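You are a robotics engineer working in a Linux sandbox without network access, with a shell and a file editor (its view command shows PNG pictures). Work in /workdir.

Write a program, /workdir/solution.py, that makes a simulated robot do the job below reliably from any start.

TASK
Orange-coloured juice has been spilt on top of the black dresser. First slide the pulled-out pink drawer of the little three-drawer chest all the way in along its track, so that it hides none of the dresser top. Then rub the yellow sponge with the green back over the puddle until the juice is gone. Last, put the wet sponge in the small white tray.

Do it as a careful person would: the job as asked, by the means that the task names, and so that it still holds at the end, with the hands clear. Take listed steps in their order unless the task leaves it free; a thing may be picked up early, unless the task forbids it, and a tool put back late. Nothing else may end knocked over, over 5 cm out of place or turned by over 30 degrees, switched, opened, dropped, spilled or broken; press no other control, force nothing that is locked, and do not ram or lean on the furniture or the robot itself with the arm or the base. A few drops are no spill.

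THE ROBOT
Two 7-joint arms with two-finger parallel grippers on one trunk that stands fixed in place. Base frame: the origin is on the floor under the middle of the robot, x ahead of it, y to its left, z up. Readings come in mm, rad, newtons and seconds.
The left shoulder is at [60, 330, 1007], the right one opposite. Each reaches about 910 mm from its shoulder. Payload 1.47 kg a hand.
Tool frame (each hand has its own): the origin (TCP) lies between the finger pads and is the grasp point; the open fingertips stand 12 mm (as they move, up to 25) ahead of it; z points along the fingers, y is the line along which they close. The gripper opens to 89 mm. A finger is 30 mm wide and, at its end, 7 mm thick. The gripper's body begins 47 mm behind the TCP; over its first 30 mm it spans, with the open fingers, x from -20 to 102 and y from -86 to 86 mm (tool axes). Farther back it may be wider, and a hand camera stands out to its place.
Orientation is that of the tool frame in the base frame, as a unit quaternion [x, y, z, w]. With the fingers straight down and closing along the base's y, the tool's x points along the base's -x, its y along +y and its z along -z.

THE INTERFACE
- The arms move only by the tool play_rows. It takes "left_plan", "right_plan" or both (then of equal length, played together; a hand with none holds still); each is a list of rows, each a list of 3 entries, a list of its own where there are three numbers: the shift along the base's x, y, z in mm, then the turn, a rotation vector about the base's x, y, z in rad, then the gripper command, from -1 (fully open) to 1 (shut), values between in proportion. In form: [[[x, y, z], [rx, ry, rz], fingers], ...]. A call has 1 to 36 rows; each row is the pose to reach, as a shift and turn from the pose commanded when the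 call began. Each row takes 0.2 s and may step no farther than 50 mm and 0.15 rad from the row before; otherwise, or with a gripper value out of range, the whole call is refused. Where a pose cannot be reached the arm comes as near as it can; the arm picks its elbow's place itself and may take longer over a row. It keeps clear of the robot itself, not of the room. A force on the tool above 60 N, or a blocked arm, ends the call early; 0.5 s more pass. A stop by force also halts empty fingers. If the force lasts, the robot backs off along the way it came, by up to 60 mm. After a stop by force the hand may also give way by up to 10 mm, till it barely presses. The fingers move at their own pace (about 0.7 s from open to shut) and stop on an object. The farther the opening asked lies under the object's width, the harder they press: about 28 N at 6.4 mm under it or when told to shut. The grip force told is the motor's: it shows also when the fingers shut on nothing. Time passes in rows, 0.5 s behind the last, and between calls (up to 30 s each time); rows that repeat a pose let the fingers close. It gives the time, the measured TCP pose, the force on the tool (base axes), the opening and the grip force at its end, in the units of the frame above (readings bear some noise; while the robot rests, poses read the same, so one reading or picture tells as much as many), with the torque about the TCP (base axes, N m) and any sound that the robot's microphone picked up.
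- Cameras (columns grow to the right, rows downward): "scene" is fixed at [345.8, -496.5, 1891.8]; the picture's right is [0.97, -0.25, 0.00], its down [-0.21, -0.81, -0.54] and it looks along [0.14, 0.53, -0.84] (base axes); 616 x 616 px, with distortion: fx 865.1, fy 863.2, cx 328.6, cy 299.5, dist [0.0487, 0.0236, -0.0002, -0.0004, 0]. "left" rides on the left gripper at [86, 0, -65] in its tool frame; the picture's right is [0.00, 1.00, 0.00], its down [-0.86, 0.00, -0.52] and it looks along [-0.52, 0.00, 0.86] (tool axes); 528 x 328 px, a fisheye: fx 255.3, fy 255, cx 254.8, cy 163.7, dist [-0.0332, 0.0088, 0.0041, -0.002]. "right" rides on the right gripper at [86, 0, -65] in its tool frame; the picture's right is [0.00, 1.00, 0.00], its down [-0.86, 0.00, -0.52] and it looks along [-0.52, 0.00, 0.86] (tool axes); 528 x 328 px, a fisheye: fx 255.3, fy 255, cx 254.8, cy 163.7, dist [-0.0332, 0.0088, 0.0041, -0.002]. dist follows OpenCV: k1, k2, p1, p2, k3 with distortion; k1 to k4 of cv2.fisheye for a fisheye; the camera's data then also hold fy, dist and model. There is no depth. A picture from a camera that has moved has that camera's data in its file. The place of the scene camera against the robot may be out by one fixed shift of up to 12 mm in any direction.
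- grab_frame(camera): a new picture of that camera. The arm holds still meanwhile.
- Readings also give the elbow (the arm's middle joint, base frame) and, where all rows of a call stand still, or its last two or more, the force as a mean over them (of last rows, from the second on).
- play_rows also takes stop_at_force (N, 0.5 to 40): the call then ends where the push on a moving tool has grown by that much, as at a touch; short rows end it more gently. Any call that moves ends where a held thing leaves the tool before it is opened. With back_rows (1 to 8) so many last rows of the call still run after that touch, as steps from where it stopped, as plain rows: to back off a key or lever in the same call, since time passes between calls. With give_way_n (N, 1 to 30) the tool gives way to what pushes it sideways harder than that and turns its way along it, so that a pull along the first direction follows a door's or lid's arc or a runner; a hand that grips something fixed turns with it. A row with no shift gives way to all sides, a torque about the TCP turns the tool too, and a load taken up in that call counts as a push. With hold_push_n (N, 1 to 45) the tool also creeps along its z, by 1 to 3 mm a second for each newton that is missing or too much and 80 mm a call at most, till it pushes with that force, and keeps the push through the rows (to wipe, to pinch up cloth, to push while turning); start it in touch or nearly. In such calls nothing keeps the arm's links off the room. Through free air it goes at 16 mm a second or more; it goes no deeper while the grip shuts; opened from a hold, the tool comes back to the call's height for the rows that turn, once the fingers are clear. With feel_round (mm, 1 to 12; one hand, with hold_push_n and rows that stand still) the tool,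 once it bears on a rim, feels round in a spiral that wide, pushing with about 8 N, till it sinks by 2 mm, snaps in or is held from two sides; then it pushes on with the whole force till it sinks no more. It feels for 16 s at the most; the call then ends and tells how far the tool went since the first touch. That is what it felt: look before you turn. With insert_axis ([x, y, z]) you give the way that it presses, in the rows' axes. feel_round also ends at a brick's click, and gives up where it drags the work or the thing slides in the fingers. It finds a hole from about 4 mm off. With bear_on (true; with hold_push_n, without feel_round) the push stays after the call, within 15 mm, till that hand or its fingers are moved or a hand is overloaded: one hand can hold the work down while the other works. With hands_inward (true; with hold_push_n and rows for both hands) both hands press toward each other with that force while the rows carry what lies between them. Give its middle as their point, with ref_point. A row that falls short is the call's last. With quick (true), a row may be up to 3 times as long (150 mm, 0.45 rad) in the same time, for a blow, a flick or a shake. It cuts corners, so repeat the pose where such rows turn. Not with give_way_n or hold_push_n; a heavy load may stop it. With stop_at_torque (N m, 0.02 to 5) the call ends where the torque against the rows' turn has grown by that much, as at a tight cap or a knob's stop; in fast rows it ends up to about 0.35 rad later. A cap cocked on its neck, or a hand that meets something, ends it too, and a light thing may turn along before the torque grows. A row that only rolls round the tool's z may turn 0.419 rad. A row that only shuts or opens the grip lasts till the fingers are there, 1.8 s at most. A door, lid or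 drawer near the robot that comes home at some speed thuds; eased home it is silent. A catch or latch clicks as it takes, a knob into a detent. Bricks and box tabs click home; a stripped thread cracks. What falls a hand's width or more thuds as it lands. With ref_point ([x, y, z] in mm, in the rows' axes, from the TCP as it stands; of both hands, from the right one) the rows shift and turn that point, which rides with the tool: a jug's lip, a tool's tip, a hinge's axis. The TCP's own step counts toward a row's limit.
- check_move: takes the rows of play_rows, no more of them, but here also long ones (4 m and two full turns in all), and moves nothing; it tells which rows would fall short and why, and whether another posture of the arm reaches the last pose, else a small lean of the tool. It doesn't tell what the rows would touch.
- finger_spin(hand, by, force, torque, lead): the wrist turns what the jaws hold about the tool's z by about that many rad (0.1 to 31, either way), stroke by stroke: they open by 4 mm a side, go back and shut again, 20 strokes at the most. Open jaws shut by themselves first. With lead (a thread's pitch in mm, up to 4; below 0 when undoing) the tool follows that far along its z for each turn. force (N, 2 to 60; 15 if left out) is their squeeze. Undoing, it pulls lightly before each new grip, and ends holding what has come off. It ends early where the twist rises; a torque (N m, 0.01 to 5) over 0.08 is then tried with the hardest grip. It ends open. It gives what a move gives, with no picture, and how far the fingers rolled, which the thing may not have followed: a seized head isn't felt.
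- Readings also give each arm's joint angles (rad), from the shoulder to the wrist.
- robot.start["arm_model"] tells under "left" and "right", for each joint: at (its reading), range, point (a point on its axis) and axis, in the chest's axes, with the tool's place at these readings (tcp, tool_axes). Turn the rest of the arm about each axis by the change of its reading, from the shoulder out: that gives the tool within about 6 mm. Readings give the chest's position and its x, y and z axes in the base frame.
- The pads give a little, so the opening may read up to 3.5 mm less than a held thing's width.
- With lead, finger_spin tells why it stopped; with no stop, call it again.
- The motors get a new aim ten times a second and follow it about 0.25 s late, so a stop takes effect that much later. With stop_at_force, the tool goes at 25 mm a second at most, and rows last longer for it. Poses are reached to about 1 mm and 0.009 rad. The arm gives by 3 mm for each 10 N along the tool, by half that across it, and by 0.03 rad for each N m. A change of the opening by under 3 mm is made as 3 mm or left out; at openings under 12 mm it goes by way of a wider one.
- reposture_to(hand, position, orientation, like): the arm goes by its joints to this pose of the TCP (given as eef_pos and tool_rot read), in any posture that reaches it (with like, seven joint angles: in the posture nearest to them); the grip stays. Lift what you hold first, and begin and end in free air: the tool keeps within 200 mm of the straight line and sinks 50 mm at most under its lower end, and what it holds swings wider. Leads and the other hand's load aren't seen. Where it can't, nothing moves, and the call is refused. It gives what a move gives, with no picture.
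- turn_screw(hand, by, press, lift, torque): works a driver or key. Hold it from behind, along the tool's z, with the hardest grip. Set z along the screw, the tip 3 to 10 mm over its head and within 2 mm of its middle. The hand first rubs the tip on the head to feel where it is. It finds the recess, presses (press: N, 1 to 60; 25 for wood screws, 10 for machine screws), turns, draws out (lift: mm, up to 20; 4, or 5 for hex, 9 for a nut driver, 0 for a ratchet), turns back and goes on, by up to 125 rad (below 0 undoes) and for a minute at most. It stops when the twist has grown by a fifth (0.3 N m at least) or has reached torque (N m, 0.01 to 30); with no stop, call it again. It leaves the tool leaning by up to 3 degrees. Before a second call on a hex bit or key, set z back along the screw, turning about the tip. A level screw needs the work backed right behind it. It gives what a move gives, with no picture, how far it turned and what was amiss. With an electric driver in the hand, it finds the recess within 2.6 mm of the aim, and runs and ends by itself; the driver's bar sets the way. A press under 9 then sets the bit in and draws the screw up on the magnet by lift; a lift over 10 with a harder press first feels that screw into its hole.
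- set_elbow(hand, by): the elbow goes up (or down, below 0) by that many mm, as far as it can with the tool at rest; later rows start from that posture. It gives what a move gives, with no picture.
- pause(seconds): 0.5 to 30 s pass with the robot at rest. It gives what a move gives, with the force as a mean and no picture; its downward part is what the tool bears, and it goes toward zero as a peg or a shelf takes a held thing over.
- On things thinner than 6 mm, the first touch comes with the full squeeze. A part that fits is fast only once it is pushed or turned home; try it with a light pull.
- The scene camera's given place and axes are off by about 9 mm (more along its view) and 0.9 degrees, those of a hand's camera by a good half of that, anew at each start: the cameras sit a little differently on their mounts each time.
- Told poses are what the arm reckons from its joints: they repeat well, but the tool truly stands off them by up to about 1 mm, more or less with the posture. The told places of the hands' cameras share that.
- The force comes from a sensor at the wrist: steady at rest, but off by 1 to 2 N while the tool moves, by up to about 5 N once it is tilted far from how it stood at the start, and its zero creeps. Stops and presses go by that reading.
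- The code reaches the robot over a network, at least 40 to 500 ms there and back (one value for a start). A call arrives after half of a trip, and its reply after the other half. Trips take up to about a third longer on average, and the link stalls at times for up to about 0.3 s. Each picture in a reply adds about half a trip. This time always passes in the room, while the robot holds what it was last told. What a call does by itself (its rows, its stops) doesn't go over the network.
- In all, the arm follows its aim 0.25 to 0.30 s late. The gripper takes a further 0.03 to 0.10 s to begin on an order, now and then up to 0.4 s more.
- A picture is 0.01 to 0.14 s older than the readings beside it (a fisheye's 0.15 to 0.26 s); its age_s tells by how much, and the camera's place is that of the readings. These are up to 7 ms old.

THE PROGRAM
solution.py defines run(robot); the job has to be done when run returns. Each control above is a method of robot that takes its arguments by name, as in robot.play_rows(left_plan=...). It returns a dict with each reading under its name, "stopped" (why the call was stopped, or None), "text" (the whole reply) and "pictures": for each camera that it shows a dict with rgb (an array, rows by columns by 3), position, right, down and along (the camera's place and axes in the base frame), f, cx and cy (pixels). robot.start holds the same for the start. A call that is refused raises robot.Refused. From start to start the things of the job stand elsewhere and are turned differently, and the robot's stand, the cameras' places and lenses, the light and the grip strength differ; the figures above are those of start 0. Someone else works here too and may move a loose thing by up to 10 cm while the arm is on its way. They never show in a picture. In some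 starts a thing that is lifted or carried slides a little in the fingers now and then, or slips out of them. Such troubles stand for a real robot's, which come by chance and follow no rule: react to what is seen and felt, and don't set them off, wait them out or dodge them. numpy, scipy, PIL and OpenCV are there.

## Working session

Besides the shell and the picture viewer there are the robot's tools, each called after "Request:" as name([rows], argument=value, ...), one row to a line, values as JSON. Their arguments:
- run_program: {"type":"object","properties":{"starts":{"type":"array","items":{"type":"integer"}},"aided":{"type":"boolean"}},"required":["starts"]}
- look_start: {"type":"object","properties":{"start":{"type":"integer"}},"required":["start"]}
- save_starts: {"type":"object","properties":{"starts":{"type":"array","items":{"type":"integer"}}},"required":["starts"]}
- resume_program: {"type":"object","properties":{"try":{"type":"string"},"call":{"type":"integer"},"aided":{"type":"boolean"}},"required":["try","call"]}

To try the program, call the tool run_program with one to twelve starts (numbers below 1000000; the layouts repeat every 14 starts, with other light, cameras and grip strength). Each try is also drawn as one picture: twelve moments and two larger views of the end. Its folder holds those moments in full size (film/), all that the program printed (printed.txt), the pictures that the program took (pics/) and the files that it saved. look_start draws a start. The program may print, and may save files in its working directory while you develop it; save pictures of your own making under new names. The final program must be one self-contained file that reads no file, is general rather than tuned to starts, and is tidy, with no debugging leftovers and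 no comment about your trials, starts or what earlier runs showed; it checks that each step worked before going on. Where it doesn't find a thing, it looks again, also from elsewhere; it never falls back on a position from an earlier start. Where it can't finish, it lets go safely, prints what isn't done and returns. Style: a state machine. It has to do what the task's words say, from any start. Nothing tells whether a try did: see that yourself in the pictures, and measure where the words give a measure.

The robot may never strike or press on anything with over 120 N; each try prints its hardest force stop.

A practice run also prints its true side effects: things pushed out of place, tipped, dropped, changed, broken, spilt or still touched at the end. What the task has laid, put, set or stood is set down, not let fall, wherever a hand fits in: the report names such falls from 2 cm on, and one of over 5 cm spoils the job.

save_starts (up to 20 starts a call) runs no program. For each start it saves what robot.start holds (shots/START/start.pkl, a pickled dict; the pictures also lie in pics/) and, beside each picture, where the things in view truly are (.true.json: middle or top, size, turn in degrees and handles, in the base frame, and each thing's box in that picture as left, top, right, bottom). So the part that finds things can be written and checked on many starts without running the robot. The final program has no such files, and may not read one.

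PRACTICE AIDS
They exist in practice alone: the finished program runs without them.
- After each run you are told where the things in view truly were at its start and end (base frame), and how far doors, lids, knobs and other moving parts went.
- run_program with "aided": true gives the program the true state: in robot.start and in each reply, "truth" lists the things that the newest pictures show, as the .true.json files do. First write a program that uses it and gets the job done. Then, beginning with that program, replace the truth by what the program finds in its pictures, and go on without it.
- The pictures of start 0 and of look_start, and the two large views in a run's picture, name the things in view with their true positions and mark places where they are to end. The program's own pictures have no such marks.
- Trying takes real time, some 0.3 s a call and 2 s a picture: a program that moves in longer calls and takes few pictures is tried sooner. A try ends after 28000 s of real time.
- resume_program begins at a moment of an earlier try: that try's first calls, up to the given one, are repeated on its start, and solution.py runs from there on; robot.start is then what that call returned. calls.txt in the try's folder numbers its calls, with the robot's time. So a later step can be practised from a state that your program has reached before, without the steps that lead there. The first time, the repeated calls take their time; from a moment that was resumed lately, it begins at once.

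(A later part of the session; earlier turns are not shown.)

Request:
run_program(starts=[0,1,2,3,4,5,6,7,8,9,10,13], aided=true)

```text
start 0: the program ran to its end; ended at 29 s after 12 calls; force stops 0; side effects: none; picture: runs/011_start0/film.png
truly, at the start (base frame, mm): pink mini drawer middle [622.0, -175.0, 897.0], slid to 98.8 (shut 0.0, open 120.0); sponge middle [649.0, 11.0, 886.0]; drip tray middle [535.0, 201.0, 882.0], turned -55.0 degrees; lashes box middle [501.0, 368.0, 891.0], turned -53.0 degrees; hair oil bottle middle [672.0, -796.0, 1033.0], turned -155.0 degrees; hair serum bottle cap middle [758.0, 243.0, 1041.0], turned -88.0 degrees; cold cream jar lid middle [575.0, 439.0, 923.0], turned -80.0 degrees; body lotion bottle cap middle [772.0, 18.0, 1018.0], turned -83.0 degrees; gold choker middle [484.0, 471.0, 875.0], turned -85.0 degrees; cold cream jar middle [575.0, 439.0, 898.0], turned -80.0 degrees; musk box middle [775.0, 109.0, 967.0], turned -86.0 degrees; hair clip jaw middle [572.0, -179.0, 890.0], turned to -0.0 degrees (shut 0.0, open 24.0); hair clip jaw middle [670.0, -171.0, 1036.0], turned to -0.0 degrees (shut 0.0, open 24.0); hair clip middle [584.0, -178.0, 890.0], turned -78.0 degrees; hair serum bottle middle [758.0, 243.0, 957.0], turned -88.0 degrees; bead bracelet middle [483.0, 489.0, 885.0], turned -85.0 degrees
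truly, at the end (base frame, mm): 
truly, parts that move: pink mini drawer slides from 0 (shut) to 120 (open) mm: 98.8 at the start, 98.8 to 98.8 on the way, 98.8 at the end; hair clip jaw turns from 0 (shut) to 24 (open) degrees: -0 at the start, -0 to -0 on the way, -0 at the end; hair clip jaw turns from 0 (shut) to 24 (open) degrees: -0 at the start, -0 to -0 on the way, -0 at the end; hair clip jaw turns from 0 (shut) to 24 (open) degrees: -0 at the start, -0 to -0 on the way, -0 at the end; hair clip jaw turns from 0 (shut) to 24 (open) degrees: -0 at the start, -0 to -0 on the way, -0 at the end; green mini drawer slides from 0 (shut) to 120 (open) mm: 0 at the start, 0 to 0 on the way, 0 at the end; hairpin tin lid turns from 0 (shut) to 110 (open) degrees: -0 at the start, -0 to -0 on the way, -0 at the end; blue mini drawer slides from 0 (shut) to 120 (open) mm: 0 at the start, 0 to 0 on the way, 0 at the end
r 3.2 aim [ 343.2 -519.  1130. ] at [ 343.  -518.8 1129.9] re 0.004 F [ 0.1 -0.1  0. ] w 88.8 0.0 q [-0.4 -0.4 -0.2  2.  -0.   1.6  1. ]  
r 6.6 aim [ 357.  -411.5 1121.7] at [ 357.3 -411.3 1121.9] re 0.005 F [-0.3  0.1  0.1] w 88.8 0.1 q [-0.  -0.4 -0.2  2.  -0.1  1.7 -0.1]  
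r 10.0 aim [ 370.8 -304.  1113.3] at [ 371.6 -304.1 1113.4] re 0.002 F [ 0.2 -0.3  0.5] w 88.8 0.0 q [ 0.4 -0.5 -0.1  2.1 -0.3  1.6 -1.2]  
r 13.3 aim [ 384.6 -196.4 1105. ] at [ 384.9 -196.2 1105.3] re 0.007 F [ 0.4 -0.5  0.3] w 88.8 0.1 q [ 0.8 -0.7 -0.2  2.3 -0.4  1.3 -2.4]  
r 16.6 aim [ 519.1 -184.3 1085. ] at [ 518.6 -184.1 1086.3] re 0.002 F [ 0.6 -0.2 -0.2] w 88.8 0.0 q [ 0.8 -0.2 -0.4  2.  -0.2  1.1 -2.6]  
r 20.6 aim [ 330. -430. 1130.] at [ 330.8 -429.2 1129.6] re 0.002 F [ 0.  -0.1  0.1] w 88.8 0.1 q [ 0.7 -0.8 -0.6  2.1 -0.4  1.8 -2.9]  
l 23.8 aim [ 384.6  129.9 1120.7] at [ 383.7  130.  1120.4] re 0.002 F [-0.2 -0.2 -0.1] w 88.8 0.0 q [ 0.7 -0.4 -0.2  2.   0.1  1.5 -1.3]  
l 27.0 aim [ 400.  130. 1130.] at [ 399.8  130.2 1129.6] re 0.004 F [-0.2 -0.3  0.6] w 88.8 0.1 q [ 0.3 -0.6  0.2  2.3  0.1  1.   0.1]  
l 28.6 aim [ 505.   125.6 1105. ] at [ 505.1  126.1 1105.5] re 0.002 F [ 0.  -0.4  0.7] w 88.8 0.0 q [ 0.2 -0.3  0.3  2.2 -0.1  0.8  0.3]

start 1: the program ran to its end; ended at 25 s after 12 calls; force stops 0; side effects: none; picture: runs/011_start1/film.png
truly, at the start (base frame, mm): pink mini drawer middle [667.0, -144.0, 902.0], slid to 106.0 (shut 0.0, open 120.0); sponge middle [738.0, 102.0, 891.0]; drip tray middle [648.0, 273.0, 887.0], turned -179.0 degrees; lashes box middle [538.0, 397.0, 905.0], turned -65.0 degrees; hair clip jaw middle [617.0, -149.0, 895.0], turned to -0.0 degrees (shut 0.0, open 24.0); hair clip middle [629.0, -147.0, 895.0], turned -76.0 degrees; hair oil bottle middle [742.0, -762.0, 1038.0], turned -153.0 degrees; cold cream jar lid middle [610.0, 470.0, 928.0], turned -78.0 degrees
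truly, at the end (base frame, mm): 
truly, parts that move: pink mini drawer slides from 0 (shut) to 120 (open) mm: 106 at the start, 106 to 106 on the way, 106 at the end; hair clip jaw turns from 0 (shut) to 24 (open) degrees: -0 at the start, -0 to -0 on the way, -0 at the end; hair clip jaw turns from 0 (shut) to 24 (open) degrees: -0 at the start, -0 to -0 on the way, -0 at the end; hair clip jaw turns from 0 (shut) to 24 (open) degrees: -0 at the start, -0 to -0 on the way, -0 at the end; green mini drawer slides from 0 (shut) to 120 (open) mm: 0 at the start, 0 to 0 on the way, 0 at the end; hairpin tin lid turns from 0 (shut) to 110 (open) degrees: -0 at the start, -0 to -0 on the way, -0 at the end; blue mini drawer slides from 0 (shut) to 120 (open) mm: 0 at the start, 0 to 0 on the way, 0 at the end
r 3.0 aim [ 372.7 -494.4 1097. ] at [ 372.8 -494.4 1096.6] re 0.003 F [-0.4  0.   0.3] w 88.8 0.0 q [-0.4 -0.4 -0.1  2.   0.   1.5  1.1]  
r 6.0 aim [ 391.8 -386.5 1101.3] at [ 392.  -386.4 1101.3] re 0.004 F [-0.4 -0.2  0.3] w 88.8 0.1 q [-0.1 -0.3 -0.1  2.  -0.   1.7 -0.1]  
r 9.0 aim [ 410.8 -278.5 1105.7] at [ 411.3 -278.  1105.7] re 0.002 F [0.  0.  0.3] w 88.8 0.1 q [ 0.3 -0.4  0.   2.  -0.2  1.6 -1.2]  
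r 11.9 aim [ 429.9 -170.6 1110. ] at [ 429.8 -169.4 1110.4] re 0.005 F [-0.4 -0.1  0.2] w 88.8 0.2 q [ 0.6 -0.5 -0.1  2.2 -0.2  1.2 -2.5]  
r 14.2 aim [ 564.1 -155.7 1090. ] at [ 564.4 -155.5 1090.4] re 0.002 F [-0.4 -0.2  0.2] w 88.8 0.1 q [ 0.6 -0.  -0.2  1.8 -0.1  1.1 -2.7]  
r 17.7 aim [ 330. -430. 1130.] at [ 330.7 -429.  1129.7] re 0.006 F [-0.3 -0.1  0.2] w 88.8 0.0 q [ 0.6 -0.8 -0.5  2.1 -0.4  1.7 -3. ]  
l 20.5 aim [ 385.9  127.  1106.8] at [ 385.5  126.5 1106.6] re 0.002 F [0.  0.1 0. ] w 88.8 0.1 q [ 0.7 -0.4 -0.2  2.   0.1  1.4 -1.3]  
l 23.3 aim [ 400.  130. 1130.] at [ 399.4  130.5 1129.5] re 0.002 F [-0.3  0.1 -0.4] w 88.8 0.1 q [ 0.3 -0.6  0.2  2.3  0.1  1.1  0.1]  
l 24.6 aim [ 550.7  154.8 1110. ] at [ 550.8  154.5 1110.4] re 0.004 F [-0.3  0.1  0.7] w 88.8 0.0 q [ 0.1 -0.2  0.2  2.1 -0.1  0.8  0.2]

start 2: the program ran to its end; ended at 26 s after 12 calls; force stops 0; side effects: none; picture: runs/011_start2/film.png
truly, at the start (base frame, mm): pink mini drawer middle [570.0, -232.0, 900.0], slid to 112.4 (shut 0.0, open 120.0); sponge middle [692.0, 147.0, 889.0]; drip tray middle [547.0, 184.0, 885.0], turned -108.0 degrees; lashes box middle [526.0, 321.0, 903.0], turned -74.0 degrees; hair oil bottle middle [563.0, -855.0, 1035.0], turned -162.0 degrees; greeting cards box middle [546.0, -944.0, 1038.0], turned 170.0 degrees; ubtan jar lid middle [649.0, -827.0, 1000.0], turned -152.0 degrees; ubtan jar middle [649.0, -827.0, 980.0], turned -152.0 degrees; cold cream jar lid middle [608.0, 384.0, 926.0], turned -87.0 degrees; hair serum bottle cap middle [767.0, 168.0, 1044.0], turned -94.0 degrees; gold choker middle [521.0, 425.0, 878.0], turned -92.0 degrees; cold cream jar middle [608.0, 384.0, 901.0], turned -87.0 degrees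; perfume bottle middle [728.0, -684.0, 1003.0], turned -107.0 degrees; musk box middle [768.0, 33.0, 969.0], turned -93.0 degrees; body lotion bottle cap middle [756.0, -58.0, 1021.0], turned -89.0 degrees; hair clip jaw middle [520.0, -230.0, 893.0], turned to -0.0 degrees (shut 0.0, open 24.0)
truly, at the end (base frame, mm): 
truly, parts that move: pink mini drawer slides from 0 (shut) to 120 (open) mm: 112.4 at the start, 112.4 to 112.4 on the way, 112.4 at the end; hair clip jaw turns from 0 (shut) to 24 (open) degrees: -0 at the start, -0 to -0 on the way, -0 at the end; hair clip jaw turns from 0 (shut) to 24 (open) degrees: -0 at the start, -0 to -0 on the way, -0 at the end; hair clip jaw turns from 0 (shut) to 24 (open) degrees: -0 at the start, -0 to -0 on the way, -0 at the end; green mini drawer slides from 0 (shut) to 120 (open) mm: 0 at the start, 0 to 0 on the way, 0 at the end; hairpin tin lid turns from 0 (shut) to 110 (open) degrees: -0 at the start, -0 to -0 on the way, -0 at the end; blue mini drawer slides from 0 (shut) to 120 (open) mm: 0 at the start, 0 to 0 on the way, 0 at the end
r 3.1 aim [ 326.7 -528.9 1099. ] at [ 327.  -528.8 1098.6] re 0.004 F [ 0.1 -0.1  0. ] w 88.8 0.0 q [-0.3 -0.5 -0.3  2.1 -0.1  1.6  1.1]  
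r 6.3 aim [ 328.5 -427.4 1102. ] at [ 329.  -427.5 1102.2] re 0.005 F [ 0.  -0.1 -0.2] w 88.8 0.2 q [ 0.1 -0.5 -0.3  2.1 -0.2  1.7 -0.1]  
r 9.5 aim [ 330.3 -326.  1105. ] at [ 330.1 -325.3 1104.9] re 0.007 F [-0.1  0.2 -0.2] w 88.8 0.0 q [ 0.5 -0.7 -0.2  2.2 -0.3  1.7 -1.1]  
r 12.7 aim [ 332.1 -224.5 1108. ] at [ 332.5 -224.2 1107.8] re 0.006 F [-0.1  0.1  0.1] w 88.8 0.0 q [ 1.  -0.9 -0.3  2.4 -0.5  1.5 -2.1]  
r 14.9 aim [ 467.  -228.6 1088. ] at [ 467.5 -228.3 1088.6] re 0.005 F [0.  0.2 0. ] w 88.8 0.0 q [ 1.1 -0.5 -0.6  2.1 -0.5  1.3 -2.3]  
r 17.5 aim [ 330. -430. 1130.] at [ 329.8 -430.4 1130. ] re 0.009 F [-0.2  0.3 -0.1] w 88.8 0.1 q [ 0.9 -0.9 -0.6  2.1 -0.5  1.8 -2.7]  
l 20.5 aim [ 388.3  119.2 1115. ] at [ 388.3  118.7 1114.6] re 0.004 F [ 0.  -0.3 -0.2] w 88.8 0.0 q [ 0.8 -0.4 -0.3  2.   0.1  1.4 -1.2]  
l 23.5 aim [ 400.  130. 1130.] at [ 399.6  130.6 1129.9] re 0.006 F [-0.2 -0.1  0.4] w 88.8 0.0 q [ 0.4 -0.6  0.1  2.3  0.   1.1  0.2]  
l 25.7 aim [ 503.7   80.5 1108. ] at [ 503.    80.6 1108.6] re 0.004 F [-0.1 -0.3  0.4] w 88.8 0.1 q [ 0.3 -0.3  0.3  2.1 -0.1  0.8  0.5]

start 3: the program ran to its end; ended at 14 s after 9 calls; force stops 0; side effects: none; picture: runs/011_start3/film.png
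truly, at the start (base frame, mm): pink mini drawer middle [609.0, -290.0, 893.0], slid to 116.0 (shut 0.0, open 120.0); sponge middle [706.0, -44.0, 882.0]; drip tray middle [607.0, 120.0, 878.0], turned -100.0 degrees; hair clip jaw middle [559.0, -286.0, 886.0], turned to -0.0 degrees (shut 0.0, open 24.0); hair clip middle [571.0, -287.0, 886.0], turned -86.0 degrees; hair clip jaw middle [712.0, -293.0, 1158.0], turned to -0.0 degrees (shut 0.0, open 24.0); hair clip middle [724.0, -293.0, 1158.0], turned -82.0 degrees; hairpin tin lid middle [741.0, -295.0, 1145.0], turned to -0.0 degrees (shut 0.0, open 110.0); green mini drawer middle [725.0, -298.0, 1039.0], slid to 0.0 (shut 0.0, open 120.0); hairpin tin middle [741.0, -295.0, 1116.0], turned -98.0 degrees; receipt pad middle [741.0, -299.0, 1092.0], turned -87.0 degrees; bangle middle [645.0, -293.0, 886.0], turned -95.0 degrees; blue mini drawer middle [725.0, -298.0, 966.0], slid to 0.0 (shut 0.0, open 120.0); bangle middle [761.0, -301.0, 1034.0], turned -91.0 degrees; mini drawer chest middle [742.0, -299.0, 978.0], turned -94.0 degrees; bangle middle [761.0, -301.0, 961.0], turned -90.0 degrees
truly, at the end (base frame, mm): 
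truly, parts that move: pink mini drawer slides from 0 (shut) to 120 (open) mm: 116 at the start, 116 to 116 on the way, 116 at the end; hair clip jaw turns from 0 (shut) to 24 (open) degrees: -0 at the start, -0 to -0 on the way, -0 at the end; hair clip jaw turns from 0 (shut) to 24 (open) degrees: -0 at the start, -0 to -0 on the way, -0 at the end; hairpin tin lid turns from 0 (shut) to 110 (open) degrees: -0 at the start, -0 to -0 on the way, -0 at the end; green mini drawer slides from 0 (shut) to 120 (open) mm: 0 at the start, 0 to 0 on the way, 0 at the end; blue mini drawer slides from 0 (shut) to 120 (open) mm: 0 at the start, 0 to 0 on the way, 0 at the end
r 1.5 aim [ 371.4 -273.5 1101. ] at [ 371.3 -274.  1101.4] re 0.003 F [0.3 0.2 0. ] w 88.8 0.1 q [ 0.9 -0.9 -0.4  2.4 -0.5  1.4 -2.2]  
r 3.5 aim [ 506. -283. 1081.] at [ 506.5 -283.  1081.9] re 0.002 F [0.4 0.6 0. ] w 88.8 0.1 q [ 1.1 -0.4 -0.8  2.1 -0.5  1.2 -2.4]  
r 5.8 aim [ 330. -430. 1130.] at [ 329.5 -429.3 1130.2] re 0.004 F [0.1 0.5 0.3] w 88.8 0.0 q [ 0.8 -0.9 -0.6  2.1 -0.5  1.8 -2.6]  
l 8.8 aim [ 359.4   79.3 1148.8] at [ 360.    79.7 1148.7] re 0.003 F [-0.1  0.1 -0.4] w 88.8 0.2 q [ 0.4 -0.4  0.1  1.9  0.3  1.5 -1.2]  
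l 11.8 aim [ 400.  130. 1130.] at [ 400.1  130.2 1130. ] re 0.003 F [-0.9  2.2  0.4] w 88.8 0.0 q [ 0.  -0.7  0.4  2.3  0.2  1.1 -0. ]  
l 13.8 aim [ 558.6   24.1 1101. ] at [ 558.4   23.9 1100.8] re 0.006 F [-1.2  3.   0.2] w 88.8 0.1 q [-0.2  0.   0.8  1.8 -0.3  0.8  0.6]

start 4: the program ran to its end; ended at 14 s after 9 calls; force stops 0; side effects: none; picture: runs/011_start4/film.png
truly, at the start (base frame, mm): pink mini drawer middle [637.0, -190.0, 895.0], slid to 98.9 (shut 0.0, open 120.0); sponge middle [677.0, -26.0, 885.0]; drip tray middle [647.0, 185.0, 881.0], turned 52.0 degrees; hair clip jaw middle [587.0, -193.0, 888.0], turned to -0.0 degrees (shut 0.0, open 24.0); hair clip jaw middle [686.0, -186.0, 1034.0], turned to -0.0 degrees (shut 0.0, open 24.0); hair clip middle [599.0, -191.0, 889.0], turned -79.0 degrees; hair clip jaw middle [723.0, -180.0, 1161.0], turned to -0.0 degrees (shut 0.0, open 24.0); hair clip jaw middle [686.0, -185.0, 961.0], turned to -0.0 degrees (shut 0.0, open 24.0); hair clip middle [734.0, -178.0, 1161.0], turned -75.0 degrees; lashes box middle [528.0, 356.0, 889.0], turned 98.0 degrees; green mini drawer middle [736.0, -183.0, 1041.0], slid to 0.0 (shut 0.0, open 120.0); hairpin tin lid middle [751.0, -178.0, 1148.0], turned to -0.0 degrees (shut 0.0, open 110.0); hairpin tin middle [751.0, -178.0, 1119.0], turned -90.0 degrees; receipt pad middle [752.0, -182.0, 1095.0], turned -79.0 degrees; bangle middle [673.0, -188.0, 888.0], turned -87.0 degrees; blue mini drawer middle [736.0, -183.0, 968.0], slid to 0.0 (shut 0.0, open 120.0)
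truly, at the end (base frame, mm): 
truly, parts that move: pink mini drawer slides from 0 (shut) to 120 (open) mm: 98.9 at the start, 98.9 to 98.9 on the way, 98.9 at the end; hair clip jaw turns from 0 (shut) to 24 (open) degrees: -0 at the start, -0 to -0 on the way, -0 at the end; hair clip jaw turns from 0 (shut) to 24 (open) degrees: -0 at the start, -0 to -0 on the way, -0 at the end; hair clip jaw turns from 0 (shut) to 24 (open) degrees: -0 at the start, -0 to -0 on the way, -0 at the end; hair clip jaw turns from 0 (shut) to 24 (open) degrees: -0 at the start, -0 to -0 on the way, -0 at the end; green mini drawer slides from 0 (shut) to 120 (open) mm: 0 at the start, 0 to 0 on the way, 0 at the end; hairpin tin lid turns from 0 (shut) to 110 (open) degrees: -0 at the start, -0 to -0 on the way, -0 at the end; blue mini drawer slides from 0 (shut) to 120 (open) mm: 0 at the start, 0 to 0 on the way, 0 at the end
r 1.2 aim [ 399.3 -205.  1103. ] at [ 399.6 -205.6 1103.7] re 0.001 F [ 0.1 -0.3  0.1] w 88.9 0.1 q [ 1.  -0.7 -0.4  2.3 -0.5  1.3 -2.3]  
r 3.1 aim [ 534.  -196.9 1083. ] at [ 534.6 -196.4 1082.9] re 0.005 F [-0.2  0.1 -0.4] w 88.9 0.0 q [ 1.  -0.2 -0.6  1.9 -0.3  1.1 -2.6]  
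r 5.8 aim [ 330. -430. 1130.] at [ 329.8 -430.  1129.9] re 0.001 F [ 0.2  0.  -0.3] w 88.9 0.2 q [ 0.8 -0.9 -0.6  2.1 -0.5  1.8 -2.8]  
l 8.7 aim [ 391.9  103.8 1135.1] at [ 392.1  103.9 1135. ] re 0.003 F [0.1 0.2 0.2] w 88.9 0.0 q [ 0.5 -0.3 -0.   1.9  0.2  1.5 -1.3]  
l 11.6 aim [ 400.  130. 1130.] at [ 400.5  130.2 1130. ] re 0.003 F [-0.6  0.  -0.1] w 88.9 0.1 q [ 0.1 -0.6  0.3  2.3  0.2  1.1  0. ]  
l 13.2 aim [ 529.3  113.4 1103. ] at [ 529.4  113.6 1102.6] re 0.005 F [-0.3  0.3 -0.3] w 88.9 0.0 q [-0.  -0.3  0.4  2.1 -0.   0.8  0.3]

start 5: the program ran to its end; ended at 14 s after 9 calls; force stops 0; side effects: none; picture: runs/011_start5/film.png
truly, at the start (base frame, mm): pink mini drawer middle [570.0, -179.0, 897.0], slid to 114.3 (shut 0.0, open 120.0); sponge middle [643.0, -15.0, 886.0]; drip tray middle [570.0, 235.0, 882.0], turned 14.0 degrees; hair clip jaw middle [670.0, -171.0, 1162.0], turned to -0.0 degrees (shut 0.0, open 24.0); hair clip jaw middle [519.0, -182.0, 890.0], turned to -0.0 degrees (shut 0.0, open 24.0); hair clip middle [682.0, -169.0, 1162.0], turned -76.0 degrees; hair clip middle [531.0, -180.0, 890.0], turned -80.0 degrees; hairpin tin lid middle [699.0, -169.0, 1149.0], turned to -0.0 degrees (shut 0.0, open 110.0); hairpin tin middle [699.0, -169.0, 1120.0], turned -91.0 degrees; receipt pad middle [700.0, -173.0, 1096.0], turned -80.0 degrees; lashes box middle [485.0, 369.0, 882.0], turned -69.0 degrees; green mini drawer middle [684.0, -174.0, 1043.0], slid to 0.0 (shut 0.0, open 120.0); body lotion bottle cap middle [743.0, 8.0, 1018.0], turned -85.0 degrees; hair serum bottle cap middle [737.0, 234.0, 1041.0], turned -90.0 degrees; musk box middle [748.0, 100.0, 966.0], turned -88.0 degrees;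 bangle middle [605.0, -178.0, 890.0], turned -88.0 degrees
truly, at the end (base frame, mm): 
truly, parts that move: pink mini drawer slides from 0 (shut) to 120 (open) mm: 114.3 at the start, 114.3 to 114.3 on the way, 114.3 at the end; hair clip jaw turns from 0 (shut) to 24 (open) degrees: -0 at the start, -0 to -0 on the way, -0 at the end; hair clip jaw turns from 0 (shut) to 24 (open) degrees: -0 at the start, -0 to -0 on the way, -0 at the end; hairpin tin lid turns from 0 (shut) to 110 (open) degrees: -0 at the start, -0 to -0 on the way, -0 at the end; green mini drawer slides from 0 (shut) to 120 (open) mm: 0 at the start, 0 to 0 on the way, 0 at the end; blue mini drawer slides from 0 (shut) to 120 (open) mm: 0 at the start, 0 to 0 on the way, 0 at the end
r 1.3 aim [ 332.2 -191.5 1105. ] at [ 332.4 -191.3 1105.5] re 0.003 F [ 0.6  0.1 -0.6] w 88.8 0.1 q [ 1.1 -0.8 -0.3  2.4 -0.5  1.4 -2.1]  
r 3.4 aim [ 467.  -184.7 1085. ] at [ 467.5 -185.  1085.3] re 0.005 F [-0.3 -0.6  0.6] w 88.8 0.1 q [ 1.1 -0.4 -0.6  2.1 -0.4  1.2 -2.3]  
r 6.2 aim [ 330. -430. 1130.] at [ 329.  -430.2 1130.1] re 0.008 F [ 0.   0.2 -0.6] w 88.8 0.0 q [ 0.9 -0.9 -0.6  2.1 -0.5  1.9 -2.7]  
l 9.2 aim [ 390.2  111.6 1129.4] at [ 390.4  112.1 1129.9] re 0.003 F [-0.2  0.2 -0.4] w 88.8 0.1 q [ 0.5 -0.3 -0.   1.9  0.2  1.5 -1.3]  
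l 12.2 aim [ 400.  130. 1130.] at [ 399.8  130.5 1130.1] re 0.004 F [0.  0.3 0.4] w 88.8 0.0 q [ 0.1 -0.7  0.3  2.3  0.2  1.1  0. ]  
l 13.8 aim [ 480.8  126.3 1105. ] at [ 480.8  126.7 1104.8] re 0.004 F [0.  0.2 0.8] w 88.8 0.0 q [ 0.  -0.5  0.4  2.2  0.1  0.8  0.2]

start 6: the program ran to its end; ended at 12 s after 9 calls; force stops 0; side effects: none; picture: runs/011_start6/film.png
truly, at the start (base frame, mm): pink mini drawer middle [589.0, -191.0, 896.0], slid to 118.9 (shut 0.0, open 120.0); sponge middle [656.0, 34.0, 886.0]; drip tray middle [545.0, 182.0, 882.0], turned 92.0 degrees; lashes box middle [500.0, 356.0, 899.0], turned -68.0 degrees; hair clip jaw middle [539.0, -194.0, 889.0], turned to -0.0 degrees (shut 0.0, open 24.0); hair clip middle [551.0, -193.0, 890.0], turned -79.0 degrees; hair clip jaw middle [694.0, -180.0, 1162.0], turned to -0.0 degrees (shut 0.0, open 24.0); hair clip middle [706.0, -178.0, 1162.0], turned -75.0 degrees; bangle middle [624.0, -189.0, 889.0], turned -87.0 degrees; green mini drawer middle [707.0, -184.0, 1042.0], slid to 0.0 (shut 0.0, open 120.0); hairpin tin lid middle [723.0, -178.0, 1149.0], turned to -0.0 degrees (shut 0.0, open 110.0); cold cream jar lid middle [576.0, 426.0, 922.0], turned -81.0 degrees; hairpin tin middle [723.0, -178.0, 1120.0], turned -90.0 degrees; receipt pad middle [723.0, -182.0, 1096.0], turned -79.0 degrees; hair serum bottle cap middle [754.0, 225.0, 1041.0], turned -89.0 degrees; gold choker middle [486.0, 459.0, 874.0], turned -86.0 degrees
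truly, at the end (base frame, mm): 
truly, parts that move: pink mini drawer slides from 0 (shut) to 120 (open) mm: 118.9 at the start, 118.9 to 118.9 on the way, 118.9 at the end; hair clip jaw turns from 0 (shut) to 24 (open) degrees: -0 at the start, -0 to -0 on the way, -0 at the end; hair clip jaw turns from 0 (shut) to 24 (open) degrees: -0 at the start, -0 to -0 on the way, -0 at the end; green mini drawer slides from 0 (shut) to 120 (open) mm: 0 at the start, 0 to 0 on the way, 0 at the end; hairpin tin lid turns from 0 (shut) to 110 (open) degrees: -0 at the start, -0 to -0 on the way, -0 at the end; blue mini drawer slides from 0 (shut) to 120 (open) mm: 0 at the start, 0 to 0 on the way, 0 at the end; hair clip jaw turns from 0 (shut) to 24 (open) degrees: -0 at the start, -0 to -0 on the way, -0 at the end
r 1.2 aim [ 351.3 -206.  1104. ] at [ 350.9 -205.5 1104. ] re 0.007 F [0.1 0.  0.2] w 88.9 0.0 q [ 1.1 -0.8 -0.3  2.3 -0.5  1.4 -2.2]  
r 2.8 aim [ 486.  -197.9 1084. ] at [ 486.9 -197.9 1083.9] re 0.006 F [0.2 0.1 0.2] w 88.9 0.0 q [ 1.1 -0.4 -0.7  2.1 -0.4  1.2 -2.4]  
r 5.1 aim [ 330. -430. 1130.] at [ 330.3 -429.3 1129.5] re 0.007 F [0.2 0.4 0.1] w 88.9 0.0 q [ 0.9 -0.9 -0.6  2.1 -0.5  1.9 -2.7]  
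l 7.9 aim [ 384.9  129.7 1104.6] at [ 384.5  129.6 1104.7] re 0.003 F [0.2 0.1 0. ] w 88.9 0.0 q [ 0.6 -0.4 -0.2  2.1  0.2  1.4 -1.3]  
l 10.7 aim [ 400.  130. 1130.] at [ 400.   130.1 1129.7] re 0.004 F [ 0.7  0.5 -0.7] w 88.9 0.1 q [ 0.3 -0.6  0.2  2.3  0.1  1.1  0.1]  
l 11.9 aim [ 501.3  113.6 1104. ] at [ 500.6  113.3 1104.3] re 0.008 F [0.4 0.1 0.1] w 88.9 0.0 q [ 0.1 -0.3  0.4  2.2 -0.   0.8  0.3]

start 7: the program ran to its end; ended at 13 s after 9 calls; force stops 0; side effects: none; picture: runs/011_start7/film.png
truly, at the start (base frame, mm): pink mini drawer middle [636.0, -260.0, 897.0], slid to 100.6 (shut 0.0, open 120.0); sponge middle [580.0, -30.0, 887.0]; drip tray middle [728.0, 156.0, 883.0], turned -93.0 degrees; hair clip jaw middle [586.0, -256.0, 890.0], turned to -0.0 degrees (shut 0.0, open 24.0); hair clip middle [598.0, -256.0, 891.0], turned -86.0 degrees; hair clip jaw middle [724.0, -261.0, 1163.0], turned to -0.0 degrees (shut 0.0, open 24.0); hair clip middle [736.0, -260.0, 1163.0], turned -82.0 degrees; lashes box middle [599.0, 296.0, 900.0], turned -76.0 degrees; hairpin tin lid middle [752.0, -263.0, 1150.0], turned to -0.0 degrees (shut 0.0, open 110.0); green mini drawer middle [736.0, -266.0, 1043.0], slid to 0.0 (shut 0.0, open 120.0); hairpin tin middle [753.0, -263.0, 1121.0], turned -98.0 degrees; receipt pad middle [752.0, -267.0, 1097.0], turned -87.0 degrees; bangle middle [672.0, -262.0, 890.0], turned -94.0 degrees
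truly, at the end (base frame, mm): pink mini drawer middle [636.0, -260.0, 897.0], slid to 100.6 (shut 0.0, open 120.0); sponge middle [580.0, -30.0, 887.0]; drip tray middle [728.0, 156.0, 883.0], turned -93.0 degrees; hair serum bottle cap middle [834.0, 134.0, 1042.0], turned -96.0 degrees; body lotion bottle cap middle [815.0, -91.0, 1019.0], turned -91.0 degrees; musk box middle [831.0, -1.0, 967.0], turned -95.0 degrees; lashes box middle [599.0, 296.0, 900.0], turned -76.0 degrees; hair serum bottle middle [834.0, 134.0, 957.0], turned -96.0 degrees; body lotion bottle middle [815.0, -91.0, 945.0], turned -91.0 degrees; hair mist bottle middle [901.0, -1.0, 1068.0], turned -92.0 degrees; hair mist pump middle [901.0, -1.0, 1163.0], slid to -0.0 (shut 0.0, open 5.0); hair clip jaw middle [686.0, -262.0, 1036.0], turned to -0.0 degrees (shut 0.0, open 24.0); gold mask tube middle [908.0, 143.0, 1086.0], turned -103.0 degrees; night milk bottle cap middle [846.0, 241.0, 980.0], turned -92.0 degrees; hair clip jaw middle [724.0, -261.0, 1163.0], turned to -0.0 degrees (shut 0.0, open 24.0); hair clip middle [736.0, -260.0, 1163.0], turned -82.0 degrees
truly, parts that move: pink mini drawer slides from 0 (shut) to 120 (open) mm: 100.6 at the start, 100.6 to 100.6 on the way, 100.6 at the end; hair clip jaw turns from 0 (shut) to 24 (open) degrees: -0 at the start, -0 to -0 on the way, -0 at the end; hair clip jaw turns from 0 (shut) to 24 (open) degrees: -0 at the start, -0 to -0 on the way, -0 at the end; hairpin tin lid turns from 0 (shut) to 110 (open) degrees: -0 at the start, -0 to -0 on the way, -0 at the end; green mini drawer slides from 0 (shut) to 120 (open) mm: 0 at the start, 0 to 0 on the way, 0 at the end; blue mini drawer slides from 0 (shut) to 120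 (open) mm: 0 at the start, 0 to 0 on the way, 0 at the end; hair clip jaw turns from 0 (shut) to 24 (open) degrees: -0 at the start, -0 to -0 on the way, -0 at the end; hair clip jaw turns from 0 (shut) to 24 (open) degrees: -0 at the start, -0 to -0 on the way, -0 at the end
r 1.2 aim [ 398.3 -245.  1105. ] at [ 397.9 -245.  1105.1] re 0.006 F [ 0.3 -0.4 -0.1] w 88.7 0.1 q [ 1.  -0.7 -0.4  2.3 -0.5  1.4 -2.2]  
r 2.9 aim [ 533.  -253.1 1085. ] at [ 533.1 -253.4 1085.7] re 0.004 F [0.1 0.1 0.1] w 88.7 0.1 q [ 1.2 -0.3 -0.8  2.  -0.4  1.2 -2.5]  
r 5.1 aim [ 330. -430. 1130.] at [ 329.6 -430.1 1130.2] re 0.005 F [ 0.   0.1 -0.6] w 88.7 0.0 q [ 0.8 -0.9 -0.6  2.1 -0.5  1.8 -2.6]  
l 7.9 aim [ 393.6   95.2 1152.9] at [ 392.8   95.4 1152.5] re 0.003 F [-0.1  0.2 -0.3] w 88.7 0.0 q [ 0.5 -0.3  0.   1.8  0.2  1.5 -1.3]  
l 10.8 aim [ 400.  130. 1130.] at [ 399.8  129.7 1129.7] re 0.004 F [-0.1  0.2 -0.4] w 88.7 0.1 q [ 0.1 -0.6  0.3  2.3  0.2  1.1  0. ]  
l 12.4 aim [ 567.2   55.4 1105. ] at [ 567.1   55.  1106.2] re 0.003 F [ 0.2 -0.1  0.3] w 88.7 0.1 q [-0.  -0.   0.6  1.9 -0.2  0.8  0.5]

start 8: the program ran to its end; ended at 36 s after 21 calls; force stops 0; side effects: none; picture: runs/011_start8/film.png
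truly, at the start (base frame, mm): pink mini drawer middle [567.0, -229.0, 894.0], slid to 110.0 (shut 0.0, open 120.0); sponge middle [573.0, -18.0, 883.0]; drip tray middle [570.0, 175.0, 879.0], turned -7.0 degrees; lashes box middle [501.0, 323.0, 897.0], turned -72.0 degrees; hair oil bottle middle [580.0, -852.0, 1030.0], turned -160.0 degrees; hair serum bottle cap middle [747.0, 177.0, 1039.0], turned -92.0 degrees; cold cream jar lid middle [580.0, 388.0, 920.0], turned -85.0 degrees; body lotion bottle cap middle [744.0, -48.0, 1016.0], turned -87.0 degrees; musk box middle [753.0, 43.0, 964.0], turned -91.0 degrees; hair serum bottle middle [747.0, 177.0, 954.0], turned -92.0 degrees; hair clip jaw middle [517.0, -229.0, 887.0], turned to -0.0 degrees (shut 0.0, open 24.0); greeting cards box middle [566.0, -942.0, 1032.0], turned 173.0 degrees; cold cream jar middle [580.0, 388.0, 895.0], turned -85.0 degrees; hair clip middle [529.0, -228.0, 887.0], turned -82.0 degrees; gold choker middle [492.0, 426.0, 872.0], turned -90.0 degrees; perfume bottle cap middle [685.0, 359.0, 983.0], turned -87.0 degrees
truly, at the end (base frame, mm): pink mini drawer middle [567.0, -229.0, 894.0], slid to 110.0 (shut 0.0, open 120.0); sponge middle [573.0, -18.0, 883.0]; drip tray middle [570.0, 175.0, 879.0], turned -7.0 degrees; body lotion bottle cap middle [744.0, -48.0, 1016.0], turned -87.0 degrees; musk box middle [753.0, 43.0, 964.0], turned -91.0 degrees; hair serum bottle cap middle [747.0, 177.0, 1039.0], turned -92.0 degrees; hair mist pump middle [823.0, 48.0, 1160.0], slid to -0.0 (shut 0.0, open 5.0); hair clip jaw middle [664.0, -224.0, 1160.0], turned to -0.0 degrees (shut 0.0, open 24.0); hair mist bottle middle [823.0, 48.0, 1065.0], turned -88.0 degrees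; hair clip middle [676.0, -223.0, 1160.0], turned -78.0 degrees; body lotion bottle middle [744.0, -48.0, 942.0], turned -87.0 degrees; hair clip jaw middle [627.0, -228.0, 1033.0], turned to -0.0 degrees (shut 0.0, open 24.0); hairpin tin middle [693.0, -224.0, 1117.0], turned -94.0 degrees; hairpin tin lid middle [693.0, -224.0, 1146.0], turned to -0.0 degrees (shut 0.0, open 110.0); receipt pad middle [693.0, -228.0, 1093.0], turned -83.0 degrees; body spray can cap middle [834.0, -82.0, 1121.0], turned -78.0 degrees
truly, parts that move: pink mini drawer slides from 0 (shut) to 120 (open) mm: 110 at the start, 110 to 110 on the way, 110 at the end; hair clip jaw turns from 0 (shut) to 24 (open) degrees: -0 at the start, -0 to -0 on the way, -0 at the end; hair clip jaw turns from 0 (shut) to 24 (open) degrees: -0 at the start, -0 to -0 on the way, -0 at the end; hair clip jaw turns from 0 (shut) to 24 (open) degrees: -0 at the start, -0 to -0 on the way, -0 at the end; green mini drawer slides from 0 (shut) to 120 (open) mm: 0 at the start, 0 to 0 on the way, 0 at the end; hairpin tin lid turns from 0 (shut) to 110 (open) degrees: -0 at the start, -0 to -0 on the way, -0 at the end; blue mini drawer slides from 0 (shut) to 120 (open) mm: 0 at the start, 0 to 0 on the way, 0 at the end; hair clip jaw turns from 0 (shut) to 24 (open) degrees: -0 at the start, -0 to -0 on the way, -0 at the end
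r 3.1 aim [ 311.  -543.1 1123.5] at [ 310.5 -543.1 1123.5] re 0.002 F [-0.1  0.2 -0.5] w 88.7 0.1 q [-0.2 -0.5 -0.4  2.  -0.1  1.6  1.1]  
r 6.2 aim [ 317.  -438.9 1116.3] at [ 316.7 -439.  1115.7] re 0.002 F [-0.2  0.5 -0.2] w 88.7 0.1 q [ 0.2 -0.6 -0.4  2.1 -0.2  1.8 -0. ]  
r 9.3 aim [ 323.  -334.7 1109.2] at [ 322.2 -335.1 1109.8] re 0.004 F [-0.1 -0.2  0.5] w 88.7 0.1 q [ 0.7 -0.7 -0.3  2.2 -0.4  1.8 -1. ]  
r 12.4 aim [ 329.  -230.5 1102. ] at [ 328.2 -230.4 1102.1] re 0.006 F [ 0.8 -0.3  0. ] w 88.7 0.0 q [ 1.2 -1.  -0.4  2.4 -0.6  1.5 -2. ]  
r 14.3 aim [ 464.  -229.1 1082. ] at [ 464.2 -229.3 1082. ] re 0.006 F [ 0.1 -0.2 -0.2] w 88.7 0.1 q [ 1.3 -0.6 -0.8  2.1 -0.6  1.3 -2.2]  
r 16.8 aim [ 330. -430. 1130.] at [ 329.6 -430.  1129.6] re 0.003 F [-0.1  0.5 -0.1] w 88.7 0.1 q [ 1.  -1.  -0.7  2.1 -0.6  1.9 -2.6]  
l 19.7 aim [ 390.2  111.5 1111.3] at [ 390.9  111.4 1111.4] re 0.003 F [ 0.4 -0.4 -0.1] w 88.7 0.1 q [ 0.6 -0.3 -0.1  2.   0.2  1.4 -1.3]  
l 22.6 aim [ 400.  130. 1130.] at [ 400.6  130.3 1129.2] re 0.005 F [ 0.5 -0.5 -0.4] w 88.7 0.1 q [ 0.2 -0.6  0.2  2.3  0.1  1.1  0.1]  
l 24.7 aim [ 485.9   81.1 1102. ] at [ 485.9   82.  1102.7] re 0.008 F [ 0.7 -0.4 -0.5] w 88.7 0.0 q [ 0.1 -0.3  0.4  2.2 -0.1  0.8  0.4]  
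l 27.1 aim [ 566.5   21.9 1127. ] at [ 565.7   22.2 1126.7] re 0.005 F [ 1.2 -0.6 -0.8] w 88.7 0.1 q [-1.  -0.5  1.3  2.4 -0.4 -0.5  0.9]  
l 29.4 aim [ 566.5   21.9 1127. ] at [ 567.3   21.7 1126.9] re 0.003 F [ 1.5 -0.5 -0.6] w 88.7 0.1 q [-1.  -0.5  1.3  2.4 -0.4 -0.5  0.9]  
l 31.4 aim [ 566.5   21.9 1127. ] at [ 567.2   21.6 1126.8] re 0.004 F [ 1.3 -0.8 -0.7] w 72.1 0.1 q [-1.  -0.5  1.3  2.4 -0.4 -0.5  0.9]  
l 33.6 aim [ 566.5   21.9 1127. ] at [ 567.2   21.6 1126.8] re 0.004 F [ 1.5 -0.7 -0.5] w 38.1 0.2 q [-1.  -0.5  1.3  2.4 -0.4 -0.5  0.9]  
l 35.8 aim [ 566.5   21.9 1127. ] at [ 567.2   21.6 1126.8] re 0.004 F [ 1.3 -0.7 -0.6] w 0.0 18.0 q [-1.  -0.5  1.3  2.4 -0.4 -0.5  0.9]

start 9: the program ran to its end; ended at 24 s after 12 calls; force stops 0; side effects: none; picture: runs/011_start9/film.png
truly, at the start (base frame, mm): pink mini drawer middle [605.0, -151.0, 897.0], slid to 98.8 (shut 0.0, open 120.0); sponge middle [632.0, 78.0, 886.0]; drip tray middle [625.0, 246.0, 882.0], turned 34.0 degrees; hair oil bottle middle [618.0, -773.0, 1032.0], turned -159.0 degrees; lashes box middle [517.0, 399.0, 900.0], turned -71.0 degrees; greeting cards box middle [605.0, -864.0, 1035.0], turned 174.0 degrees; hair clip jaw middle [555.0, -152.0, 890.0], turned to -0.0 degrees (shut 0.0, open 24.0); hair clip middle [567.0, -151.0, 890.0], turned -81.0 degrees; ubtan jar lid middle [702.0, -741.0, 997.0], turned -149.0 degrees; ubtan jar middle [702.0, -741.0, 977.0], turned -149.0 degrees; body lotion bottle cap middle [767.0, 33.0, 1018.0], turned -86.0 degrees; hair clip jaw middle [691.0, -144.0, 1162.0], turned to -0.0 degrees (shut 0.0, open 24.0); hair serum bottle cap middle [766.0, 259.0, 1041.0], turned -91.0 degrees; musk box middle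 [775.0, 124.0, 966.0], turned -90.0 degrees; hair clip middle [702.0, -143.0, 1162.0], turned -77.0 degrees; green mini drawer middle [704.0, -148.0, 1043.0], slid to 0.0 (shut 0.0, open 120.0)
truly, at the end (base frame, mm): 
truly, parts that move: pink mini drawer slides from 0 (shut) to 120 (open) mm: 98.8 at the start, 98.8 to 98.8 on the way, 98.8 at the end; hair clip jaw turns from 0 (shut) to 24 (open) degrees: -0 at the start, -0 to -0 on the way, -0 at the end; hair clip jaw turns from 0 (shut) to 24 (open) degrees: -0 at the start, -0 to -0 on the way, -0 at the end; green mini drawer slides from 0 (shut) to 120 (open) mm: 0 at the start, 0 to 0 on the way, 0 at the end; hairpin tin lid turns from 0 (shut) to 110 (open) degrees: -0 at the start, -0 to -0 on the way, -0 at the end; blue mini drawer slides from 0 (shut) to 120 (open) mm: 0 at the start, 0 to 0 on the way, 0 at the end
r 3.0 aim [ 352.5 -495.6 1121.6] at [ 352.8 -495.3 1121.6] re 0.004 F [-0.1 -0.8 -0.1] w 88.8 0.1 q [-0.5 -0.4 -0.1  2.   0.   1.6  1.1]  
r 6.0 aim [ 357.4 -382.9 1116. ] at [ 357.5 -382.7 1116. ] re 0.002 F [-0.1  0.1 -0.5] w 88.8 0.1 q [-0.1 -0.4 -0.   2.  -0.   1.7 -0.1]  
r 9.1 aim [ 362.2 -270.2 1110.5] at [ 362.  -270.3 1111.3] re 0.003 F [-0.2  0.6  0.3] w 88.8 0.1 q [ 0.3 -0.5  0.   2.1 -0.2  1.6 -1.1]  
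r 12.1 aim [ 367.1 -157.5 1105. ] at [ 367.1 -157.6 1105.7] re 0.002 F [-0.6 -0.8  0.3] w 88.8 0.0 q [ 0.7 -0.6 -0.1  2.3 -0.3  1.3 -2.3]  
r 14.0 aim [ 502.  -153.4 1085. ] at [ 502.2 -153.3 1084.5] re 0.005 F [-0.5 -0.5  0.3] w 88.8 0.0 q [ 0.7 -0.2 -0.2  2.  -0.2  1.1 -2.5]  
r 17.4 aim [ 330. -430. 1130.] at [ 330.8 -429.5 1130. ] re 0.003 F [-0.1 -0.4 -0.3] w 88.8 0.1 q [ 0.6 -0.8 -0.5  2.1 -0.4  1.7 -2.9]  
l 20.2 aim [ 386.6  124.2 1110.4] at [ 386.6  124.6 1110.3] re 0.004 F [ 0.1 -0.2 -0.1] w 88.8 0.1 q [ 0.9 -0.4 -0.4  2.   0.1  1.4 -1.2]  
l 23.0 aim [ 400.  130. 1130.] at [ 399.8  129.8 1129.4] re 0.004 F [-0.2 -0.5 -0.2] w 88.8 0.1 q [ 0.5 -0.6  0.1  2.3 -0.1  1.   0.2]  
l 24.2 aim [ 506.5  156.8 1105. ] at [ 506.7  157.2 1105.1] re 0.002 F [-0.9  0.2  0.6] w 88.8 0.2 q [ 0.4 -0.4  0.   2.2 -0.1  0.8  0.3]

start 10: the program ran to its end; ended at 15 s after 9 calls; force stops 0; side effects: none; picture: runs/011_start10/film.png
truly, at the start (base frame, mm): pink mini drawer middle [602.0, -105.0, 905.0], slid to 116.2 (shut 0.0, open 120.0); sponge middle [514.0, 88.0, 895.0]; drip tray middle [584.0, 310.0, 891.0], turned 89.0 degrees; lashes box middle [483.0, 437.0, 908.0], turned -65.0 degrees; hair clip jaw middle [704.0, -89.0, 1171.0], turned to -0.0 degrees (shut 0.0, open 24.0); hair clip jaw middle [553.0, -111.0, 898.0], turned to -0.0 degrees (shut 0.0, open 24.0); hair clip middle [564.0, -109.0, 899.0], turned -76.0 degrees; hair clip middle [716.0, -86.0, 1171.0], turned -72.0 degrees; hair serum bottle cap middle [743.0, 319.0, 1050.0], turned -86.0 degrees; cold cream jar lid middle [554.0, 510.0, 931.0], turned -78.0 degrees; hairpin tin lid middle [733.0, -86.0, 1158.0], turned to -0.0 degrees (shut 0.0, open 110.0);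 hairpin tin middle [733.0, -86.0, 1129.0], turned -87.0 degrees; cold cream jar middle [554.0, 510.0, 906.0], turned -78.0 degrees; receipt pad middle [734.0, -90.0, 1105.0], turned -76.0 degrees; green mini drawer middle [718.0, -91.0, 1051.0], slid to 0.0 (shut 0.0, open 120.0); gold choker middle [462.0, 539.0, 883.0], turned -83.0 degrees
truly, at the end (base frame, mm): 
truly, parts that move: pink mini drawer slides from 0 (shut) to 120 (open) mm: 116.2 at the start, 116.2 to 116.2 on the way, 116.2 at the end; hair clip jaw turns from 0 (shut) to 24 (open) degrees: -0 at the start, -0 to -0 on the way, -0 at the end; hair clip jaw turns from 0 (shut) to 24 (open) degrees: -0 at the start, -0 to -0 on the way, -0 at the end; hairpin tin lid turns from 0 (shut) to 110 (open) degrees: -0 at the start, -0 to -0 on the way, -0 at the end; green mini drawer slides from 0 (shut) to 120 (open) mm: 0 at the start, 0 to 0 on the way, 0 at the end; blue mini drawer slides from 0 (shut) to 120 (open) mm: 0 at the start, 0 to 0 on the way, 0 at the end
r 1.3 aim [ 366.1 -133.  1113. ] at [ 365.9 -132.5 1113.2] re 0.004 F [-0.1  0.   0.3] w 88.8 0.1 q [ 1.  -0.6 -0.2  2.2 -0.4  1.3 -2.2]  
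r 3.4 aim [ 500.1 -116.8 1093. ] at [ 500.6 -116.9 1093.2] re 0.002 F [-0.3 -0.3  0.3] w 88.8 0.1 q [ 1.  -0.2 -0.4  1.9 -0.2  1.2 -2.5]  
r 7.1 aim [ 330. -430. 1130.] at [ 330.4 -429.4 1129.6] re 0.003 F [ 0.   0.  -0.2] w 88.8 0.1 q [ 0.8 -0.9 -0.6  2.1 -0.5  1.8 -2.9]  
l 10.1 aim [ 399.6  181.3 1117.4] at [ 398.8  181.4 1117. ] re 0.004 F [-0.6  0.  -0.4] w 88.8 0.0 q [ 0.3 -0.4 -0.1  2.   0.2  1.5 -1.5]  
l 13.0 aim [ 400.  130. 1130.] at [ 399.5  129.7 1129.4] re 0.002 F [ 0.5  0.1 -0.2] w 88.8 0.1 q [ 0.  -0.7  0.4  2.3  0.2  1.1 -0. ]  
l 14.4 aim [ 493.8  194.7 1113. ] at [ 494.2  195.2 1112.9] re 0.008 F [0.8 0.3 0. ] w 88.8 0.0 q [-0.1 -0.5  0.3  2.3  0.2  0.8  0. ]

start 13: the program ran to its end; ended at 23 s after 12 calls; force stops 0; side effects: none; picture: runs/011_start13/film.png
truly, at the start (base frame, mm): pink mini drawer middle [585.0, -258.0, 890.0], slid to 105.5 (shut 0.0, open 120.0); sponge middle [664.0, -23.0, 879.0]; drip tray middle [640.0, 199.0, 875.0], turned -2.0 degrees; lashes box middle [533.0, 296.0, 884.0], turned -79.0 degrees; hair serum bottle cap middle [774.0, 142.0, 1034.0], turned -94.0 degrees; cold cream jar lid middle [615.0, 358.0, 916.0], turned -87.0 degrees; greeting cards box middle [554.0, -970.0, 1028.0], turned 171.0 degrees; ubtan jar lid middle [657.0, -853.0, 990.0], turned -152.0 degrees; body lotion bottle cap middle [763.0, -83.0, 1011.0], turned -89.0 degrees; cold cream jar middle [615.0, 358.0, 891.0], turned -87.0 degrees; gold choker middle [528.0, 400.0, 868.0], turned -92.0 degrees; musk box middle [775.0, 7.0, 960.0], turned -93.0 degrees; ubtan jar middle [657.0, -853.0, 970.0], turned -152.0 degrees; hair serum bottle middle [774.0, 142.0, 950.0], turned -94.0 degrees; perfume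 bottle cap middle [719.0, 326.0, 978.0], turned -89.0 degrees; bead bracelet middle [528.0, 418.0, 878.0], turned -92.0 degrees
truly, at the end (base frame, mm): 
truly, parts that move: pink mini drawer slides from 0 (shut) to 120 (open) mm: 105.5 at the start, 105.5 to 105.5 on the way, 105.5 at the end; hair clip jaw turns from 0 (shut) to 24 (open) degrees: -0 at the start, -0 to -0 on the way, -0 at the end; hair clip jaw turns from 0 (shut) to 24 (open) degrees: -0 at the start, -0 to -0 on the way, -0 at the end; hair clip jaw turns from 0 (shut) to 24 (open) degrees: -0 at the start, -0 to -0 on the way, -0 at the end; green mini drawer slides from 0 (shut) to 120 (open) mm: 0 at the start, 0 to 0 on the way, 0 at the end; hairpin tin lid turns from 0 (shut) to 110 (open) degrees: -0 at the start, -0 to -0 on the way, -0 at the end; blue mini drawer slides from 0 (shut) to 120 (open) mm: 0 at the start, 0 to 0 on the way, 0 at the end
r 3.0 aim [ 313.  -549.7 1119.8] at [ 312.7 -549.5 1120. ] re 0.003 F [ 0.  -0.1 -0.5] w 88.8 0.1 q [-0.1 -0.5 -0.5  2.  -0.2  1.6  1.1]  
r 6.1 aim [ 324.4 -450.  1112.5] at [ 324.4 -449.9 1112.6] re 0.005 F [-0.2  0.   0. ] w 88.8 0.0 q [ 0.3 -0.6 -0.5  2.  -0.3  1.8 -0. ]  
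r 9.1 aim [ 335.7 -350.2 1105.3] at [ 335.3 -349.9 1105.5] re 0.009 F [-0.2  0.   0.2] w 88.8 0.2 q [ 0.8 -0.7 -0.4  2.2 -0.4  1.8 -1. ]  
r 12.2 aim [ 347.1 -250.5 1098. ] at [ 347.2 -250.8 1098.2] re 0.004 F [ 0.   0.  -0.2] w 88.8 0.1 q [ 1.2 -1.  -0.4  2.4 -0.6  1.6 -2. ]  
r 13.9 aim [ 482.  -254.6 1078. ] at [ 482.3 -255.2 1077.7] re 0.005 F [0.1 0.3 0. ] w 88.8 0.1 q [ 1.4 -0.7 -0.9  2.1 -0.7  1.3 -2.2]  
r 15.9 aim [ 330. -430. 1130.] at [ 329.1 -429.3 1130.5] re 0.006 F [0.1 0.5 0. ] w 88.8 0.2 q [ 1.1 -1.  -0.7  2.1 -0.6  2.  -2.5]  
l 18.7 aim [ 391.1  106.7 1131.3] at [ 390.8  106.4 1131.3] re 0.003 F [-0.7 -0.2  0.4] w 88.8 0.0 q [ 0.5 -0.3 -0.   1.9  0.2  1.5 -1.3]  
l 21.6 aim [ 400.  130. 1130.] at [ 400.   130.  1129.9] re 0.006 F [-0.4 -0.5 -0.2] w 88.8 0.0 q [ 0.1 -0.6  0.3  2.3  0.2  1.1  0. ]  
l 23.0 aim [ 511.8   54.7 1098. ] at [ 511.6   54.2 1097.9] re 0.006 F [ 0.4 -0.8 -0.3] w 88.8 0.0 q [-0.  -0.2  0.6  2.  -0.1  0.8  0.5]
```

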